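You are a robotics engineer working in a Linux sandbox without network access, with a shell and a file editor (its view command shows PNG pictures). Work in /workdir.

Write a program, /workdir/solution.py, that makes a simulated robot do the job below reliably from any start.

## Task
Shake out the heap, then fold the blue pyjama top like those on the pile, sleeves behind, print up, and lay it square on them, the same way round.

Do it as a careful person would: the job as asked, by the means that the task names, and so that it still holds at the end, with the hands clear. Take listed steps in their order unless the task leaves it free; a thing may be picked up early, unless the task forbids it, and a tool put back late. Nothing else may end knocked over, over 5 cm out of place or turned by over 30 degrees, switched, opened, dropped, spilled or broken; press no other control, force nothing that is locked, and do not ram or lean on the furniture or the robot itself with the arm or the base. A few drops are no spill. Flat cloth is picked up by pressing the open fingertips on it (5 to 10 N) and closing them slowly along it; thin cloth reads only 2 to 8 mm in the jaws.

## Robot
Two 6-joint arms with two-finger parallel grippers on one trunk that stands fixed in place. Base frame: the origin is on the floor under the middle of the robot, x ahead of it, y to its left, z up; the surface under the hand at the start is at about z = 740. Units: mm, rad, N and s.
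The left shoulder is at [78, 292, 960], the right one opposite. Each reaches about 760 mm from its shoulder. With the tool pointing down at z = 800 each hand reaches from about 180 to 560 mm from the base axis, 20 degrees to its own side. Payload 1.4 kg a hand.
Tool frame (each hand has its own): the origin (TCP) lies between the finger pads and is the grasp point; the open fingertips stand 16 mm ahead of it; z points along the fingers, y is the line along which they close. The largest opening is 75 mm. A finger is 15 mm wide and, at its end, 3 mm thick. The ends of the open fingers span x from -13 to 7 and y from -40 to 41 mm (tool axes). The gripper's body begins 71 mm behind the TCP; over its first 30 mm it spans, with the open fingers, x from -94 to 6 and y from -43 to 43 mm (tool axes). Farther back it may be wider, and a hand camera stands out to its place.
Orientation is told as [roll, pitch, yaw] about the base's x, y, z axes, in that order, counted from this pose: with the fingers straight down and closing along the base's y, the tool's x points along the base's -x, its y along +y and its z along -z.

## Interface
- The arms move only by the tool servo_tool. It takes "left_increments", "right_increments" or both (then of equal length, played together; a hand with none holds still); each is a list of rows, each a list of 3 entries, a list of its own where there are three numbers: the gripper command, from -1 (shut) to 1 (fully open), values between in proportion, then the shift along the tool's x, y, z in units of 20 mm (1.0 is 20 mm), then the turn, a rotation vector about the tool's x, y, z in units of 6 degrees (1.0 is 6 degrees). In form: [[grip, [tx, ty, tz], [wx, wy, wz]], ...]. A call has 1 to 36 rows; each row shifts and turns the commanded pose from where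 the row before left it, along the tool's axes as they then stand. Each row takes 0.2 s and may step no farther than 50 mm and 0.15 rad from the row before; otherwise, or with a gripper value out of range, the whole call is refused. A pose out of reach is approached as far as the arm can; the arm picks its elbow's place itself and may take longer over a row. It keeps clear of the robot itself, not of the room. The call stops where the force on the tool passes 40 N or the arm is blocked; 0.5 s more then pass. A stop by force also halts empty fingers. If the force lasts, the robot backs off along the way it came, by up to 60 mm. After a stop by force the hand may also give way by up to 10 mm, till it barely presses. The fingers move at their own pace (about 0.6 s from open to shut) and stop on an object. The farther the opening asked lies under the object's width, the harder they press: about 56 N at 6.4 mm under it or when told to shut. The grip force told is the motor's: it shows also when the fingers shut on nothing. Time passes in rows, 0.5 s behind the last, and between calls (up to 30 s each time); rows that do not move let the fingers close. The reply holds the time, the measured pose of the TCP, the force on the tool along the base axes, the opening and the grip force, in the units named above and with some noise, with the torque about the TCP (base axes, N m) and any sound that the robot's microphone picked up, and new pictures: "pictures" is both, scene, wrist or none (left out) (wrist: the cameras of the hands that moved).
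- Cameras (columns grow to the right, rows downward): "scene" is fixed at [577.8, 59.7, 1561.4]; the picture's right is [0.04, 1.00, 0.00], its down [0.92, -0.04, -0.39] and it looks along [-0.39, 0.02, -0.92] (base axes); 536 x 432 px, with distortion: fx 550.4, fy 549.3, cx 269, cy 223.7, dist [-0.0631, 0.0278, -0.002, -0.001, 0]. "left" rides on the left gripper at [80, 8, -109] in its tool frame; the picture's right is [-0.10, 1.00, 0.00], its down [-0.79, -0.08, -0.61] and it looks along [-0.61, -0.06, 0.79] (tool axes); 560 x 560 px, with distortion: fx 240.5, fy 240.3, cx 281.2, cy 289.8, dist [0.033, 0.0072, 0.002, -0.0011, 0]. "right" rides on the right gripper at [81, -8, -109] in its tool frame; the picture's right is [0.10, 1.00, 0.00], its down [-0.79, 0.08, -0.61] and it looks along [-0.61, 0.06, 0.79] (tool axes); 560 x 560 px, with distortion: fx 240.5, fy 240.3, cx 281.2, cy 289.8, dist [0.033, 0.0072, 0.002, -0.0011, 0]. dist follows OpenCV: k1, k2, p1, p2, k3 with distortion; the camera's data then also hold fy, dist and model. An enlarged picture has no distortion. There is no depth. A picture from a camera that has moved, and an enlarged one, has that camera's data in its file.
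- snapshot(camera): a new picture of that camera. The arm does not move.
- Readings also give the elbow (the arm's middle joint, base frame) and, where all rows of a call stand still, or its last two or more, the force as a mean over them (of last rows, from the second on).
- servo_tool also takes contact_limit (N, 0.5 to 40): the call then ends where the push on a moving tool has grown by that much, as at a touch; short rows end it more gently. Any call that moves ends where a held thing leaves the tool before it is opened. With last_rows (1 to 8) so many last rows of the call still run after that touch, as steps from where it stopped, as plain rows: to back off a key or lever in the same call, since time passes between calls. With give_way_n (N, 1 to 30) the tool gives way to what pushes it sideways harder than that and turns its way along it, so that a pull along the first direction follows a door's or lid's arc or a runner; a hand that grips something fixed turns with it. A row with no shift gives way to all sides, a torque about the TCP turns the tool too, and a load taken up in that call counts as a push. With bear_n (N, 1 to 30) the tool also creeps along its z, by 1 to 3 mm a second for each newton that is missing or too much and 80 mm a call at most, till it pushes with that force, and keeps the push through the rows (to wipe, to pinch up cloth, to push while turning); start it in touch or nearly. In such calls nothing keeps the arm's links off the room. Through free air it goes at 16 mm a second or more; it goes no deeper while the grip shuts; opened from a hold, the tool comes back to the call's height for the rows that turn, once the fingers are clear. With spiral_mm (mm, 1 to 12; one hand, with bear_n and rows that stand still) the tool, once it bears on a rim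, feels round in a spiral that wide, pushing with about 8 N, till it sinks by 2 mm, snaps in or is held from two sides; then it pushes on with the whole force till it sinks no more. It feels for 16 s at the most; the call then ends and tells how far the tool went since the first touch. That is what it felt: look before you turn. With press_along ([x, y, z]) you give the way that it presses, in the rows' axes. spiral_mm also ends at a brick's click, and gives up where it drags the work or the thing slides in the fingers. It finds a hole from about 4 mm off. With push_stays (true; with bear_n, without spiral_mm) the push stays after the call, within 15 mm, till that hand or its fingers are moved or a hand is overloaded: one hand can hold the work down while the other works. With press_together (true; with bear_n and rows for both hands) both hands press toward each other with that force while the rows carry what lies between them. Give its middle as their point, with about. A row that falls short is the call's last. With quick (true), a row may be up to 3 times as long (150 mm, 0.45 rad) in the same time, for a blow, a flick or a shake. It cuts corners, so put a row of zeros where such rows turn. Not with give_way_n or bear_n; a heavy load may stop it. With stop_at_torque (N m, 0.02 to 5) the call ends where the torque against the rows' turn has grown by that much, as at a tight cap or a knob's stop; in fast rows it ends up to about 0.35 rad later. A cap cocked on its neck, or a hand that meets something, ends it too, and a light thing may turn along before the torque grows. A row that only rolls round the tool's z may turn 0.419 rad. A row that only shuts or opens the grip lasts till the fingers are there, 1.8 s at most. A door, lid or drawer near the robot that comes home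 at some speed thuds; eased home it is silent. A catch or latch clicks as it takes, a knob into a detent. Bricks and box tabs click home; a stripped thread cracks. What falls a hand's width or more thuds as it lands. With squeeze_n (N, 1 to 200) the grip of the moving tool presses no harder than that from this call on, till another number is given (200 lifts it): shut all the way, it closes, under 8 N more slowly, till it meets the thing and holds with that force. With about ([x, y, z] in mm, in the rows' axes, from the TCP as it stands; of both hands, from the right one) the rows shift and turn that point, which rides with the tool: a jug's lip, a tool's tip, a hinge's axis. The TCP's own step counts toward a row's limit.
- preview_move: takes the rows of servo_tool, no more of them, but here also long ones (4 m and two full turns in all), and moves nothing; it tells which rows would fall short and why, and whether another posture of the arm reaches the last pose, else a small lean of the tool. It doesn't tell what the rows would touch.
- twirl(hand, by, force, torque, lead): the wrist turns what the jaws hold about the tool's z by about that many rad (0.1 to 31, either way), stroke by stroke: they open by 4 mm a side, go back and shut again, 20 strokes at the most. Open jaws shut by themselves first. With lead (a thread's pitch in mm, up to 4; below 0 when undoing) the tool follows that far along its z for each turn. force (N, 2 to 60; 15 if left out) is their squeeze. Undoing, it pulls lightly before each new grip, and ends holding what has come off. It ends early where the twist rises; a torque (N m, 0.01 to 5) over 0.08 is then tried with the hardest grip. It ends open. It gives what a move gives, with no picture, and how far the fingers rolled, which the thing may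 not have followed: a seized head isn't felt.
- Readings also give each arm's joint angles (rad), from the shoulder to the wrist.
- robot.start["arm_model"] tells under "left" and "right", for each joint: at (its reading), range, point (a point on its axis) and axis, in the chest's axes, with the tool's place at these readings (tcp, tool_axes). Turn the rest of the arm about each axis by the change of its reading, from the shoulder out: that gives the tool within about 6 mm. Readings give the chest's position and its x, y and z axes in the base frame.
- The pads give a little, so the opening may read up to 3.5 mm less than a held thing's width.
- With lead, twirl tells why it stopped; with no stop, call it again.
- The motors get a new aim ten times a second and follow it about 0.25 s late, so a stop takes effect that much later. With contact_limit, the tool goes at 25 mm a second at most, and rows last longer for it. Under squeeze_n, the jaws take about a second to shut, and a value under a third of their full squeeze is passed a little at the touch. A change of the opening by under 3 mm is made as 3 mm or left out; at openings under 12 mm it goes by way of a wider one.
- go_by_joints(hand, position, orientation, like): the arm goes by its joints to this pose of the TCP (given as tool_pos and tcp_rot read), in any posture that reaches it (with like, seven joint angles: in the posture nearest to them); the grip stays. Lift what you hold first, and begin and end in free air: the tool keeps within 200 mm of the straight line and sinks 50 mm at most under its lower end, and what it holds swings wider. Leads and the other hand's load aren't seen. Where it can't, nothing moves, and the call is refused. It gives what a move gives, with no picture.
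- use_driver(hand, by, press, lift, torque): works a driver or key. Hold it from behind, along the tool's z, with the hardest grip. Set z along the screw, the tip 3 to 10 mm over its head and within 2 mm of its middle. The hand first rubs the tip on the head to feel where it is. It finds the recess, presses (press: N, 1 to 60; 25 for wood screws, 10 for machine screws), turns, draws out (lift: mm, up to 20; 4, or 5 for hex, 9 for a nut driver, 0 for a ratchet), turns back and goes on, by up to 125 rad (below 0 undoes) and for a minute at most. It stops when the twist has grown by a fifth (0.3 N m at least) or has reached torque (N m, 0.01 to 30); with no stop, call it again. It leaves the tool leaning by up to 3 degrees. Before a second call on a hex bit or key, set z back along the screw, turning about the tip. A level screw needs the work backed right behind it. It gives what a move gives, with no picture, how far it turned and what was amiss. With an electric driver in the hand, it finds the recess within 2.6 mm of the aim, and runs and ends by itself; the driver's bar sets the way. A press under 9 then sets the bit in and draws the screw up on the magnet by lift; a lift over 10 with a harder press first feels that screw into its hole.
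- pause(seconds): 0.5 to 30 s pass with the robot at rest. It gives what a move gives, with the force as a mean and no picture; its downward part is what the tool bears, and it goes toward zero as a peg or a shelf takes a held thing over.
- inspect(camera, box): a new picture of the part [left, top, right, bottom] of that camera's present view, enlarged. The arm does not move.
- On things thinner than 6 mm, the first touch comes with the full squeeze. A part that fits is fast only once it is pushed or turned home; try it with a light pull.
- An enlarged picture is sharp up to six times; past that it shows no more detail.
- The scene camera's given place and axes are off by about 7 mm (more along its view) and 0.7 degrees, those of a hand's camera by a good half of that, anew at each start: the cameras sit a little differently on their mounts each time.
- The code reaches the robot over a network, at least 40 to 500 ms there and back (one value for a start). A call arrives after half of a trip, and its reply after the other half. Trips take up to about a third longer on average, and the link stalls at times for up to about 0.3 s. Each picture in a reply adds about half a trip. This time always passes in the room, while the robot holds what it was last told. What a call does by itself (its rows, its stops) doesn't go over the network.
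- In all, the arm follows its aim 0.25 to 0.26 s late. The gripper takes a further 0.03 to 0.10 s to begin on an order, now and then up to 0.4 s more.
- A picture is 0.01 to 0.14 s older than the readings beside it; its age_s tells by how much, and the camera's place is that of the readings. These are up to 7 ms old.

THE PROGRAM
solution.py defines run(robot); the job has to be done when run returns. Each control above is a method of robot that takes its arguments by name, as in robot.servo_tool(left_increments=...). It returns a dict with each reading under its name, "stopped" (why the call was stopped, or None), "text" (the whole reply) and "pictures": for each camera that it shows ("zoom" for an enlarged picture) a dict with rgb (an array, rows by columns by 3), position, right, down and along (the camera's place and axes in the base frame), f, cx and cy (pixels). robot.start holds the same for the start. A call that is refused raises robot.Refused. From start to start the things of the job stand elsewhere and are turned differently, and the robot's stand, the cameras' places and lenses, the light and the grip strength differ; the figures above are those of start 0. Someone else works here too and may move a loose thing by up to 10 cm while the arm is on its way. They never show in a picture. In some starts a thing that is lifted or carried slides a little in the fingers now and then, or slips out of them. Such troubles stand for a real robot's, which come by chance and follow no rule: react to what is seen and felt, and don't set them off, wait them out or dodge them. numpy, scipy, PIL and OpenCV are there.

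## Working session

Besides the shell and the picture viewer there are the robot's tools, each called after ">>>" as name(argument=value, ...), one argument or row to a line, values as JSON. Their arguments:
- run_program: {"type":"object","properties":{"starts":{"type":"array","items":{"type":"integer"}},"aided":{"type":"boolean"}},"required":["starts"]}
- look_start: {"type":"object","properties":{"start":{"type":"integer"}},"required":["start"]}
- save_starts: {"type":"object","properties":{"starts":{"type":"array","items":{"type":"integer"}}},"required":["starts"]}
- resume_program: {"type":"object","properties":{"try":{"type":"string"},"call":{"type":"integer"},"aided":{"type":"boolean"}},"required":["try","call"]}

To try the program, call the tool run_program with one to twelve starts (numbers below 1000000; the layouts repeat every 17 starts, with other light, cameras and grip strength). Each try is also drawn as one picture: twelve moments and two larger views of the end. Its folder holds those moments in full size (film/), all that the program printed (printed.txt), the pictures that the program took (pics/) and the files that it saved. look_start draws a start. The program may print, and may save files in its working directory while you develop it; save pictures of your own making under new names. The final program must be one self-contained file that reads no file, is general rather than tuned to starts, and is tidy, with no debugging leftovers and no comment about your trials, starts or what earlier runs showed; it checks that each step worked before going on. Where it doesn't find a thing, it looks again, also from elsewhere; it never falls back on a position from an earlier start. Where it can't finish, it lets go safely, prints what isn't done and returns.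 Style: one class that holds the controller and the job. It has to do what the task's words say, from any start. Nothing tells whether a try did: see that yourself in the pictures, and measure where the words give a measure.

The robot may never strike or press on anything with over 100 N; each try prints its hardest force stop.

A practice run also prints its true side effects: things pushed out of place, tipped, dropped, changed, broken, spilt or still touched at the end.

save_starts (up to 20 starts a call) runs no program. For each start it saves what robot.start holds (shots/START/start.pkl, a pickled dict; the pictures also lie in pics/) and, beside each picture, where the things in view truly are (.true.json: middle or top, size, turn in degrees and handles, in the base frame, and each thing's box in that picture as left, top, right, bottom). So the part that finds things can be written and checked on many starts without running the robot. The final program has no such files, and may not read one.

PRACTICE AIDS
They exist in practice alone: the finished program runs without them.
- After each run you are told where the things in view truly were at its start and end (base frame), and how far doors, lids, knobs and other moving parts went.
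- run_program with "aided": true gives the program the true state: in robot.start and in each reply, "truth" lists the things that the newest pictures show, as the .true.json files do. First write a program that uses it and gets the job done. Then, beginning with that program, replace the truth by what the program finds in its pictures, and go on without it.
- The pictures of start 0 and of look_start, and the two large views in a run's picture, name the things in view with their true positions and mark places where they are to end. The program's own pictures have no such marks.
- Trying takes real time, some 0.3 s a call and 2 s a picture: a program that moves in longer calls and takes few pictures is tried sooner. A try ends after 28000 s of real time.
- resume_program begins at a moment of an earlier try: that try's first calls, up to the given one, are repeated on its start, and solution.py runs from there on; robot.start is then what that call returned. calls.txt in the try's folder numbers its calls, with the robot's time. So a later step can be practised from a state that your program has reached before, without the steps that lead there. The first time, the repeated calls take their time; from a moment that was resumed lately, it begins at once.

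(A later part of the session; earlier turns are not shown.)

```bash
cd /workdir; sed -n 560,1100p solution.py
```

```text
        r2 = x * x + y * y
        gain = 1 + r2 * (k1 + r2 * (k2 + r2 * k3))
        u = view["lens"][0, 0] * (x * gain + 2 * p1 * x * y + p2 * (r2 + 2 * x * x)) + view["lens"][0, 2]
        v = view["lens"][1, 1] * (y * gain + p1 * (r2 + 2 * y * y) + 2 * p2 * x * y) + view["lens"][1, 2]
        return np.where(covered, u, -99).astype(np.float32), np.where(covered, v, -99).astype(np.float32)

    def find_lines(self, view):
        """Straight edges of the room: the rays to their two ends and their lengths in pixels."""
        rgb = cv2.GaussianBlur(view["rgb"], (0, 0), 0.8)
        grey = rgb.mean(axis=2)
        white = np.percentile(grey, 99)
        stretched = np.clip((grey / white - 0.25) * 340, 0, 255).astype(np.uint8)
        found = cv2.createLineSegmentDetector(0, 0.8, 0.6, 0.6).detect(stretched)[0]
        ends = np.zeros((0, 2, 2)) if found is None else found.reshape(-1, 2, 2)
        other = (rgb.max(axis=2) < 0.3 * white) | (rgb[..., 2] > 1.3 * rgb[..., 0])
        other = cv2.dilate(other.astype(np.uint8), np.ones((9, 9)))
        along = ends[:, :1] + (ends[:, 1:] - ends[:, :1]) * np.linspace(0, 1, 7)[:, None]
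        on_other = ndimage.map_coordinates(other, [along[..., 1], along[..., 0]], order=0, mode="nearest")
        length = np.linalg.norm(ends[:, 0] - ends[:, 1], axis=1)
        keep = (length > 18) & (on_other.mean(axis=1) < 0.5)
        if not keep.any():
            return np.zeros((0, 3)), np.zeros((0, 3)), np.zeros(0)
        return self.rays(view, ends[keep, 0]), self.rays(view, ends[keep, 1]), length[keep]

    @staticmethod
    def line_planes(view):
        """Normals of the planes through the camera and each line, and how far (rad) each may be off."""
        first, second, length = view["lines"]
        normals = np.cross(first, second)
        return normals / np.linalg.norm(normals, axis=1)[:, None], 0.002 + 0.35 / length

    def line_score(self, view, rotations, blur):
        """How well the lines run along the room's axes under each camera-to-room rotation."""
        normals, error = self.line_planes(view)
        off = np.abs(np.einsum("mij,nj->mni", rotations, normals)).min(axis=2)
        return (np.sqrt(view["lines"][2]) * np.exp(-0.5 * (off / np.hypot(error, blur)) ** 2)).sum(axis=1)

    def align(self, view, guess, leeway, blurs):
        """Refines a camera-to-room rotation on the lines; gives it with its information matrix."""
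        normals, error = self.line_planes(view)
        rotation = guess
        for blur in blurs:
            turned = normals @ rotation.T
            axis = np.abs(turned).argmin(axis=1)
            off, spread = turned[np.arange(len(turned)), axis], np.hypot(error, blur)
            weight = 1 / spread ** 2 / (1 + (off / spread / 2) ** 2) ** 2
            slope = np.cross(turned, np.eye(3)[axis])
            information = slope.T @ (slope * weight[:, None]) + np.eye(3) / leeway ** 2
            pull = slope.T @ (weight * off) + to_rotvec(rotation @ guess.T) / leeway ** 2
            rotation = from_rotvec(-np.linalg.solve(information, pull)) @ rotation
        return rotation, information

    def camera_pose(self, view, wrist_error, mount_error):
        position, rotation = pose_for(view["camera"], view["joints"] + wrist_error)
        seat = view["seat"][0] + self.seat_error[view["camera"]]
        return position + rotation @ seat, rotation @ from_rotvec(mount_error) @ view["seat"][1]

    def seat_camera(self, hand, views):
        """Finds where a camera truly sits on its hand from where the open fingertips show in its views."""
        views = [view for view in views if view["camera"] == hand]
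        grey = np.max([cv2.GaussianBlur(view["rgb"].mean(axis=2), (0, 0), 0.6) for view in views], axis=0)
        seat, rotation = views[0]["seat"]
        on_tool = dict(views[0], position=seat, rotation=from_rotvec(self.mount_error[hand]) @ rotation)
        tips = []
        for side in (-1, 1):
            grid = Frame((0, side * OPEN_TIP[1]), 0, (-35, 30), (-18, 18), 0.25)
            patch = cv2.remap(grey, *self.project(on_tool, grid.points(OPEN_TIP[2])), cv2.INTER_LINEAR)
            finger = grid.cells(patch <= (np.percentile(patch, 3) + np.percentile(patch, 80)) / 2)
            tips.append(at_height(grid.xy(*finger[finger[:, 0] > finger[:, 0].max() - 2].mean(axis=0)), OPEN_TIP[2]))
        scale = 2 * OPEN_TIP[1] / np.linalg.norm(tips[1] - tips[0])
        error = OPEN_TIP * (1, 0, 1) - scale * (np.mean(tips, axis=0) - seat) - seat
        if np.linalg.norm(error) < 20:
            self.seat_error[hand] = error

    def calibrate(self, views):
        """Finds the room's yaw and the offsets of the wrist joints from the room's straight lines."""
        views = [view for view in views if view["camera"] in HANDS and len(view["lines"][2]) > 10]
        span = np.radians(np.arange(-7.5, 7.6, 1.5))
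        leans = from_rotvec(np.stack(np.meshgrid(span, span, [0.0]), -1).reshape(-1, 3))
        yaws = np.arange(-45, 45, 1.5)
        tries = np.array([turn(2, -yaw) for yaw in yaws])[:, None] @ leans
        scores = [self.line_score(view, tries.reshape(-1, 3, 3) @ view["rotation"], 0.012).reshape(len(yaws), -1)
                  for view in views]
        yaw = yaws[np.argmax(ndimage.gaussian_filter1d(sum(score.max(axis=1) for score in scores), 1, mode="wrap"))]
        turns = np.array([turn(2, -yaw - step) for step in np.arange(-6, 6.1, 1.5)])
        tries = (turns[:, None] @ leans).reshape(-1, 3, 3)
        measured = []
        for view in views:
            guesses = tries @ view["rotation"]
            best = np.argsort(-self.line_score(view, guesses, 0.012))[:6]
            fits = [self.align(view, guess, 0.07, (0.02, 0.012, 0.008, 0.004, 0.002, 0, 0)) for guess in guesses[best]]
            rotation, information = max(fits, key=lambda fit: self.line_score(view, fit[0][None], 0.002)[0])
            spread = np.linalg.inv(information) + np.eye(3) * np.radians(0.25) ** 2
            measured.append((view, rotation, np.linalg.cholesky(np.linalg.inv(spread)).T))

        def unpack(values, hand):
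            own = values[1 + 6 * HANDS.index(hand):][:6]
            return np.r_[0, 0, 0, own[:3]], own[3:]

        def misfit(values):
            parts = [values[1:] / np.radians([3, 3, 3, 0.4, 0.4, 0.4] * 2)]
            for view, rotation, weight in measured:
                modelled = turn(2, -values[0]) @ self.camera_pose(view, *unpack(values, view["camera"]))[1]
                off = weight @ to_rotvec(rotation @ modelled.T)
                parts.append(off / (1 + off @ off / 9) ** 0.4)
            return np.concatenate(parts)

        fit = least_squares(misfit, np.r_[yaw, np.zeros(12)], x_scale=np.r_[1, np.full(12, 0.02)])
        self.room_yaw = fit.x[0]
        for hand in HANDS:
            self.wrist_error[hand], self.mount_error[hand] = unpack(fit.x, hand)
            self.seat_camera(hand, views)

    def locate(self, view):
        """Gives a view its true place and axes."""
        to_room = turn(2, -self.room_yaw)
        if view["camera"] in HANDS:
            hand = view["camera"]
            _, rotation = self.camera_pose(view, self.wrist_error[hand], self.mount_error[hand])
            refined = to_room.T @ self.align(view, to_room @ rotation, 0.007, (0.015, 0.008, 0.004, 0.002, 0))[0]
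            sag = to_rotvec(refined @ rotation.T)[:2] @ unit(np.degrees(view["joints"][0]) + 90)
            wrist_error = self.wrist_error[hand] + [0, 0, 0, sag, 0, 0]
            view["position"] = self.camera_pose(view, wrist_error, self.mount_error[hand])[0]
            view["rotation"] = refined
        return view

    @staticmethod
    def colours(view):
        """Masks of a picture, by name: the blue top, the pile, its upper garment, the print, and all but the robot."""
        def filled(mask):
            return ndimage.binary_fill_holes(cv2.morphologyEx(mask.astype(np.uint8), cv2.MORPH_CLOSE, np.ones((3, 3))))

        if "masks" not in view:
            rgb = cv2.GaussianBlur(view["rgb"], (0, 0), 0.7)
            red, green, blue = rgb.transpose(2, 0, 1)
            ground = (blue > 1.45 * red + 0.015) & (blue > 1.15 * green)
            coloured = rgb.max(axis=2) > 1.5 * rgb.min(axis=2) + 0.03
            top, moon = filled(ground), (red > 1.4 * blue + 0.02) & (green > 0.75 * red) & (green < red)
            dark = ~top & ~coloured & (rgb.max(axis=2) < 0.4)
            dark = cv2.morphologyEx(dark.astype(np.uint8), cv2.MORPH_OPEN, np.ones((4, 4)))
            dark = cv2.dilate(dark, np.ones((7, 7))) > 0
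            enclosed = cv2.morphologyEx((ground | dark).astype(np.uint8), cv2.MORPH_CLOSE, np.ones((21, 21))) > 0
            hulls = np.zeros(top.shape, np.uint8)
            for contour in cv2.findContours(top.astype(np.uint8), cv2.RETR_EXTERNAL, cv2.CHAIN_APPROX_SIMPLE)[0]:
                cv2.fillConvexPoly(hulls, cv2.convexHull(contour), 1)
            stars = enclosed & (red > 0.75 * blue) & ~dark
            view["masks"] = dict(top=top, pile=filled(coloured | ground), upper=filled(red > 1.9 * blue + 0.02) & ~top,
                                 moon=moon, print=(moon | stars) & (hulls > 0), clear=~dark)
        return view["masks"]

    def on_grid(self, view, grid, z, *names):
        """Which cells of a grid at height z a view shows, and which of them lie in the named masks."""
        masks, (u, v) = self.colours(view), self.project(view, grid.points(z))
        return [cv2.remap(masks["clear"].astype(np.uint8), u, v, cv2.INTER_NEAREST) > 0] + [
            cv2.remap(masks[name].astype(np.float32), u, v, cv2.INTER_LINEAR, borderMode=cv2.BORDER_REPLICATE) > 0.5
            for name in names]

    def outline_shift(self, view, outline, point, spread):
        """How far an outline lies off near a point in a close view, and how well it then fits."""
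        grid, mask, z, _ = outline
        patch = Frame(point, 0, *[(-2 * spread, 2 * spread)] * 2, 1.0)
        seen, blue = self.on_grid(view, patch, z, "top")
        wider = Frame(point, 0, *[(-2 * spread - 24, 2 * spread + 24)] * 2, 1.0)
        cells = (grid.st(wider.points(z)) - (grid.s[0], grid.t[0])) / grid.cell
        known = ndimage.map_coordinates(mask.astype(np.float32), cells.transpose(2, 0, 1), order=1)
        weight = seen * np.exp(-np.add.outer(patch.s ** 2, patch.t ** 2) / (2 * spread ** 2))
        if weight.sum() < 300:
            return np.zeros(2), 1.0
        template = (weight * (2 * blue - 1) / weight.sum()).astype(np.float32)
        match = cv2.matchTemplate(2 * known - 1, template, cv2.TM_CCORR)
        shifts = np.stack(np.meshgrid(*[np.arange(24, -25, -1.0)] * 2, indexing="ij"), axis=-1)
        best = np.unravel_index(np.argmax(match - 3.3e-3 / spread * (shifts ** 2).sum(axis=2)), match.shape)
        return shifts[best], float(match[best])

    def patches(self, views, grid, heights, name):
        """The patches of a grid that lie in a mask at each height and in each view that shows them, largest first."""
        inside, outside = np.zeros(grid.shape, bool), np.zeros(grid.shape, bool)
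        for view, z in itertools.product(views, heights):
            seen, within = self.on_grid(view, grid, z, name)
            inside |= seen & within
            outside |= seen & ~within
        labels = ndimage.label(ndimage.binary_opening(inside & ~outside))[0]
        order = np.argsort(-np.bincount(labels.ravel())[1:])[:6]
        return [ndimage.binary_fill_holes(labels == index + 1) for index in order]

    def silhouette(self, views, grid, z):
        """The cells of a grid at height z that the blue top covers."""
        return (self.patches(views, grid, [z], "top") + [np.zeros(grid.shape, bool)])[0]

    def match(self, view, name, heights, pattern, guess, shift, twist):
        """How well a pattern fits a mask at all of some heights near a guessed frame, and where it fits best."""
        half = len(pattern) // 2
        grid = guess.grid(*[(-shift - 2 * half, shift + 2 * half + 1)] * 2)
        seen, inside = np.all([self.on_grid(view, grid, z, name) for z in heights], axis=0)
        picture = cv2.GaussianBlur((seen * (2.0 * inside - 1)).astype(np.float32), (0, 0), 0.8)
        turned = (cv2.warpAffine(pattern, cv2.getRotationMatrix2D((half, half), angle, 1), pattern.shape)
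                  for angle in range(-twist, twist + 1, 2))
        fits = np.array([cv2.matchTemplate(picture, weights, cv2.TM_CCORR) for weights in turned])
        peak = np.maximum(fits - fits.max() + 0.06, 0)
        labels = ndimage.label(peak)[0]
        angle, s, t = ndimage.center_of_mass(peak * (labels == labels.flat[fits.argmax()]))
        return fits.max(), guess.moved(grid.cell * s - shift, grid.cell * t - shift, 2 * angle - twist)

    def print_in(self, view, guess, z, shift=120, twist=30):
        """How well the print shows in a view at height z near a guessed frame of the garment, and that frame."""
        score, frame = self.match(view, "print", [z], print_pattern(), guess.moved(*MOON), shift, twist)
        return score, frame.moved(*-MOON)

    def pictures_from(self, poses):
        self.travel(poses, pictures="wrist")
        return [self.locate(self.view_of(hand, self.reply["pictures"][hand])) for hand in poses]

    def look(self, centre, back=260.0, height=1110.0):
        """The views of both hands' cameras from where they overlook a place."""
        radii = {hand: np.clip(distance(hand, centre) - back, 200, 420) for hand in HANDS}
        return self.pictures_from({hand: radial_pose(hand, radius, azimuth(hand, centre), height, 27)
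                                   for hand, radius in radii.items()})

    def look_down(self, centre, hand="right", height=1120.0):
        """The view of one hand's camera from as nearly above a place as its arm gets."""
        radius, outward = distance(hand, centre), azimuth(hand, centre)
        for back in range(20, 600, 20):
            rotation = attitude(outward, np.degrees(np.arctan2(back, height - PILE_Z)) - 14)
            pose = at_height(centre - back * unit(outward), height) - rotation @ CAMERA, rotation
            if back > radius - 250 or self.strains({hand: pose})[0].max() < 4:
                return self.pictures_from({hand: pose})[0]
        raise Unfinished("a place is too far away to be seen")

    # ------------------------------------------------------------------ grasps

    def grasps_at(self, points, closing, twist=15.0, reversal=0.0, leans=UPRIGHT):
        """Poses with level fingertips at points that close about along a bearing, or None.

        reversal is what it costs a hand to point its y axis against the bearing.
        """
        choices = []
        for hand, point in points.items():
            outward = azimuth(hand, point)
            off = wrap(closing - 90 - outward, 180)
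            offs = [off] + ([off - np.sign(off) * 180] if abs(off) > 55 else [])
            choices.append([(attitude(outward + off, 5 + leans[hand]), attitude(outward + off / 2, 20))
< truncated lines 242-295 >
...le=2):
            return
        paths, gives = {}, {hand: give(hand, pose) for hand, pose in grasps.items()}
        for hand in grasps:
            position, rotation = self.aim(hand)
            aim = position + at_height(0.7 * np.clip(position - self.pose(hand)[0], -12, 12), -22)
            depth = min(8 * gives[hand], 12)
            paths[hand] = [(aim - UP * share * depth, rotation, opening) for share in (-0.3, 0.5, 1, 1)]
        if not self.play(paths):
            return
        for hand in grasps:
            position, rotation = self.aim(hand)
            aim = at_height(position, self.pose(hand)[0][2] - max(force * min(gives[hand], 5), 6))
            paths[hand] = [((position + aim) / 2, rotation, opening)]
            paths[hand] += [(aim, rotation, opening * share) for share in (1, 1, 0)]
        self.play(paths)

    def pinch(self, grasps, outline, opening, hover=70.0, force=7.0, spread=22, by_print=None, least_gap=0.0):
        """Pinches up cloth with each hand, after a close look at it; gives the grasps as they were made.

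        A hand that catches less than the least gap tries again: wider, harder and farther from the cloth's edge.
        """
        if grasps is None:
            raise Setback("the top cannot be reached as it lies")
        grasps, missing, cells = dict(grasps), list(grasps), self.cells_of(outline)
        for attempt in range(3):
            for hand in missing:
                self.opening[hand] = opening + 8 * attempt
            above = {hand: raised(grasps[hand], hover) for hand in missing}
            if self.travel(above, pictures="none" if attempt else "wrist"):
                if attempt == 0:
                    for hand, shift in self.corrections(grasps, outline, spread, by_print).items():
                        grasps[hand] = displaced(grasps[hand], shift)
                self.press_and_close({hand: grasps[hand] for hand in missing}, opening + 8 * attempt, force + attempt)
            missing = [hand for hand in missing if not self.holds(hand) or self.reply[hand + "_finger_gap"] < least_gap]
            if not missing:
                return grasps
            self.jaws(missing, opening)
            for hand in missing:
                around = cells - tips_of(grasps[hand])[:2]
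                inward = around[np.argsort(np.linalg.norm(around, axis=1))[:1500]].mean(axis=0)
                grasps[hand] = displaced(grasps[hand], 8 * unit(bearing(inward)))
        self.jaws(grasps, opening)
        raise Setback("a pinch finds no cloth")

    def carry(self, ways, **options):
        """Moves hands that hold cloth, and checks that they still do; after a stop they go on from the nearest pose."""
        ways = {hand: way if isinstance(way, list) else [way] for hand, way in ways.items()}
        for _ in range(3):
            self.regain(ways)
            done = self.move(ways, **options)
            if not all(self.holds(hand) for hand in ways):
                raise Setback("the cloth slipped out of a hand")
            if done:
                return
            nearest = np.argmin(sum(np.linalg.norm([pose[0] - self.pose(hand)[0] for pose in way], axis=1)
                                    for hand, way in ways.items()))
            ways, options = {hand: way[nearest:] for hand, way in ways.items()}, dict(options, step=20)
        raise Setback("an arm was stopped")

    def hands_apart(self):
        return np.linalg.norm(np.subtract(*(tips_of(self.pose(hand)) for hand in HANDS))[:2])

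    def let_go(self, hands=HANDS, opening=26.0, rise=70.0):
        self.jaws(hands, opening)
        self.move(self.ways_through([({hand: tips_of(self.aim(hand)) + UP * rise for hand in hands}, 10)], twist=40))

    def shake(self, stroke, times):
        aims = {hand: self.aim(hand) for hand in HANDS}
        self.play({hand: [(position - UP * share * stroke, rotation, 0.0) for share in [1, 0] * times]
                   for hand, (position, rotation) in aims.items()}, quick=True)

    @staticmethod
    def abreast(frame, stations, width, floor=TABLE_Z):
        """Stations of both hands side by side, from (s, height over the floor, tilt) in a frame."""
        return [({hand: at_height(frame.xy(s, side * width / 2), floor + height) for hand, side in SIDES.items()}, tilt)
                for s, height, tilt in stations]

    def cuff_ways(self, stations, width):
        """Ways of the hands that hold the cuffs: abreast, leaning ahead, and turned a little toward each other."""
        frame = self.shake_at
        return {hand: [on_tips(points[hand], attitude(frame.heading - side * 15, tilt, CUFF_SPINS[hand]))
                       for points, tilt in self.abreast(frame, stations, width)]
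                for hand, side in SIDES.items()}

    # ------------------------------------------------------------------ room

    def survey(self):
        """Calibrates the cameras, and finds the heap, the pile and the table; gives the heap's outline."""
        views = [self.view_of(hand, self.reply["pictures"][hand]) for hand in HANDS]
        for left, right in SURVEY:
            self.travel({"left": radial_pose("left", *left), "right": radial_pose("right", *right)}, pictures="wrist")
            views += [self.view_of(hand, self.reply["pictures"][hand]) for hand in HANDS]
        self.calibrate(views)
        views = [self.locate(view) for view in views]
        self.home = self.pile = self.see_pile(Frame(next(self.search(views, "upper", PILE_Z, ["right"])), 0))
        outline = self.find_top(views[2:])
        self.find_table(views, np.array([self.home.origin, self.cells_of(outline).mean(axis=0)]))
        return outline

    def search(self, views, name, z, hands):
        """Gives the middles of a mask's patches within reach of hands: first those in views, then looking round."""
        grid = Frame((0, 0), 0, (-400, 900), (-1150, 1000), 5.0)
        near = np.any([np.linalg.norm(grid.points(z) - ARM_BASE[hand], axis=2) < 850 for hand in hands], axis=0)
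        for left, right in ((0, -95), (45, -50), (-30, 0), (None, None)):
            for patch in self.patches(views, grid, [z], name):
                if 6000 < patch.sum() * grid.cell ** 2 < 160000 and near[patch].mean() > 0.7:
                    yield grid.cells(patch).mean(axis=0)
            if left is not None:
                views = self.pictures_from({"left": radial_pose("left", 240, left, 1130, 18),
                                            "right": radial_pose("right", 240, right, 1130, 12)})
        raise Unfinished("the %s is not to be seen" % ("blue top" if name == "top" else "pile"))

    def find_top(self, views, z=TABLE_Z + 4):
        """The outline of the blue top; looks again until the views show all of it."""
        for back in (260, 340, 180):
            grid = Frame(next(self.search(views, "top", z, HANDS)), 0)
            mask = self.silhouette(views, grid, z)
            seen = np.any([self.on_grid(view, grid, z)[0] for view in views], axis=0)
            if mask.any() and seen[ndimage.binary_dilation(mask, iterations=3)].mean() > 0.995:
                break
            views = self.look(grid.origin, back)
        return Outline(grid, mask, z, views)

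    @staticmethod
    def cells_of(outline):
        return outline.grid.xy(*outline.grid.cells(outline.mask).T)

    def pile_in(self, view, frame):
        """The pile's frame (toward the collars) near a guessed one, or None if a view doesn't show enough of it."""
        name, heights, half, least = (("pile", (TABLE_Z + 15, PILE_Z + 26), (110, 92), 0.42) if self.covered else
                                      ("upper", (PILE_Z - 12, PILE_Z - 2), (104, 85), 0.55))
        for shift, twist in ((120, 44 if self.covered else 90), (20, 16)):
            score, frame = self.match(view, name, heights, box_pattern(half), frame, shift, twist)
        grid = frame.grid((-100, 100), (-80, 80))
        moon = grid.cells(self.on_grid(view, grid, heights[1], "moon")[1])
        if score < least or len(moon) < 100:
            return None
        frame = frame.moved(0, 0, 180 * (moon[:, 0].mean() > 0))
        return Frame(frame.origin, wrap(frame.heading))

    def see_pile(self, guess, hand="right"):
        """The pile's frame, seen from above; looks again, and then round the table, if it isn't near a guess."""
        view = self.look_down(guess.origin, hand)
        others = self.search([view], "top" if self.covered else "upper", PILE_Z, [hand])
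        while not (found := self.pile_in(view, guess)):
            guess = Frame(next(others), guess.heading)
            view = self.look_down(guess.origin, hand)
        return found

    def find_table(self, views, things):
        """Finds the table's edges as the nearest sharp lines along the room's axes beyond things that lie on it."""
        ends = []
        for view in views:
            rays = np.stack(view["lines"][:2], axis=1) @ view["rotation"].T
            rays = rays[(rays[..., 2] < -0.2).all(axis=1) & (view["lines"][2] > 30)]
            points = view["position"] - rays / rays[..., 2:] * (view["position"][2] - TABLE_Z)
            shares = np.linspace(0.1, 0.9, 9)[:, None]
            u, v = self.project(view, points[:, :1] * shares + points[:, 1:] * (1 - shares))
            grey = cv2.GaussianBlur(view["rgb"].mean(axis=2), (0, 0), 1)
            step = cv2.morphologyEx(grey, cv2.MORPH_GRADIENT, np.ones((5, 5)))
            ends.append(points[np.median(ndimage.map_coordinates(step, [v, u], order=1), axis=1) > 0.05, :, :2])
        ends = np.concatenate(ends)
        ends = ends[np.linalg.norm(ends[:, :, None] - things, axis=3).max(axis=1).min(axis=1) > 260]
        self.table = []
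        for heading in self.room_yaw + np.arange(4) * 90:
            outward, along = Frame((0, 0), heading).st(ends).transpose(2, 1, 0)
            inside = Frame((0, 0), heading).st(things)
            keep = (np.ptp(outward, axis=0) < 0.05 * np.ptp(along, axis=0)) & (outward[0] > inside[:, 0].max() + 90)
            lengths = np.ptp(np.clip(along, inside[:, 1].min() - 130, inside[:, 1].max() + 130), axis=0)[keep]
            offsets = outward.mean(axis=0)[keep]
            edges = offsets[(np.abs(offsets[:, None] - offsets) < 12) @ lengths > 250]
            edge = np.median(edges[edges < edges.min() + 20]) if len(edges) else inside[:, 0].max() + 150
            self.table.append((unit(heading), edge))

    def on_table(self, xy):
        """How far points lie inside the table's edges."""
        return np.min([edge - xy @ outward for outward, edge in self.table], axis=0)

    def off_walls(self, xy):
        """How far points lie from the table's edges that face away from the robot; a wall may stand there."""
        return np.min([edge - xy @ outward for outward, edge in self.table if edge > 0], axis=0)

    @staticmethod
    def off_pile(xy, origin, heading):
        """How far points lie outside a pile at a place."""
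        along, across = ((np.abs(((xy - origin) * unit(heading + turned)).sum(axis=-1))) for turned in (0, 90))
        return np.maximum(along - PILE_HALF[0], across - PILE_HALF[1])

    def places(self, usual, most_twist, cloth, reaches, avoid=None):
        """Places near the usual one (x, y, heading) for a step, best first: costs, origins, headings and cloth points.

        cloth lists points (s, t) on both sides, with the most that each may overhang the table; they stay off the pile
        to avoid. reaches gives, for each hand, points (s, t) with their easy and utmost distance from its base, and
        their easy and least distance from the box to keep out of.
        """
        x, y, twist = np.mgrid[-144:205:12, -384:385:12, -30:31:5].reshape(3, -1)
        origins = np.c_[x, y] + usual[:2]
        swing = np.mean([azimuth(hand, origins) - azimuth(hand, usual[:2]) for hand in HANDS], axis=0)
        headings = usual[2] + twist + swing

        def placed(s, t):
            return origins + s[..., None] * unit(headings) + t[..., None] * unit(headings + 90)

        s, t, overhang = np.array([(s, side * t, most) for s, t, most in cloth for side in (1, -1)]).T[..., None]
        cloth = placed(s, t)
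        costs = (np.hypot(x, y) / 100) ** 2 + (twist / 12) ** 2 + hardship(twist, 0, most_twist)
        costs += hardship(self.on_table(cloth), np.maximum(35 - overhang, 10), -overhang).sum(axis=0)
        if avoid:
            costs += hardship(self.off_pile(cloth, avoid.origin, avoid.heading), 45, 10).sum(axis=0)
        for hand, points in reaches.items():
            s, t, *limits = np.array(points).T[..., None]
            costs += (hardship(distance(hand, placed(s, t)), *limits[:2])
                      + hardship(off_box(placed(s, t), KEEP_OUT), *limits[2:])).sum(axis=0)
        best = np.argsort(costs)[:2000]
        return costs[best], origins[best], headings[best], cloth[:, best]

    def plan_spreading(self):
        """Chooses where the top is shaken out, where it is spread, and how much of its hem is left slack there."""
        def best(usual, cloth, points):
            reaches = {hand: [(s, side * t, *limits) for s, t, *limits in points] for hand, side in SIDES.items()}
            costs, origins, headings, _ = self.places(usual, 60, cloth, reaches, self.home)
            return costs[0], Frame(origins[0], headings[0])

        def spread_with(slack):
            cost, frame = best(shaken.state(), [(slack - 190, 155, 40), (0, 150, -15), (100, 240, 50), (185, 140, 25),
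                                                (200, 55, 30), (185, 200, 70)],
                               [(215, 135, 735, 765, 30, 0), (slack - 188, 135, 640, 660, 45, 5),
                                (0, 135, 630, 660, 30, 0)])
            return cost + slack / 5, slack, frame.moved(-500, 0)

        _, shaken = best((500, -10, 0),
                         [(-190, 155, 40), (-110, 215, 80), (0, 150, -15), (70, 200, 70), (125, 150, 0)],
                         [(160, 250, 710, 750, 30, 0), (-155, 250, 640, 660, 60, 15), (120, 135, 630, 660, 30, 0)])
        self.shake_at = shaken.moved(-500, 0)
        _, self.hem_slack, self.spread_at = min(map(spread_with, HEM_SLACKS))

    def plan_folding(self):
        """Chooses where the top is folded in half, and a place beside it for the pile that is not hard to leave."""
        cloth = [(-114, 160, 80), (-50, 190, 100), (10, 200, 100), (60, 160, 60), (90, 110, 10), (114, 55, 10),
                 (114, 0, 10), (-105, 90, 10)]
        costs, origins, headings, cloth = self.places((530, 126, -55), 35, cloth, {
            "left": [(-104, 140, 630, 660, 45, 10), (176, 140, 730, 765, 60, 30), (-92, -86, 590, 640, 80, 30)],
            "right": [(-104, -140, 630, 660, 90, 20), (176, -140, 730, 765, 60, 30), (68, -86, 545, 610, 80, 30)]})
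        usual = (480, -210, -60)
        pile_costs, piles, pile_headings, _ = self.places(usual, 15, [(*PILE_HALF, 40), (*-PILE_HALF, 40)], {
            "left": [(-80, -80, 630, 740, 90, 30), (-80, 140, 750, 800, 30, 0)],
```

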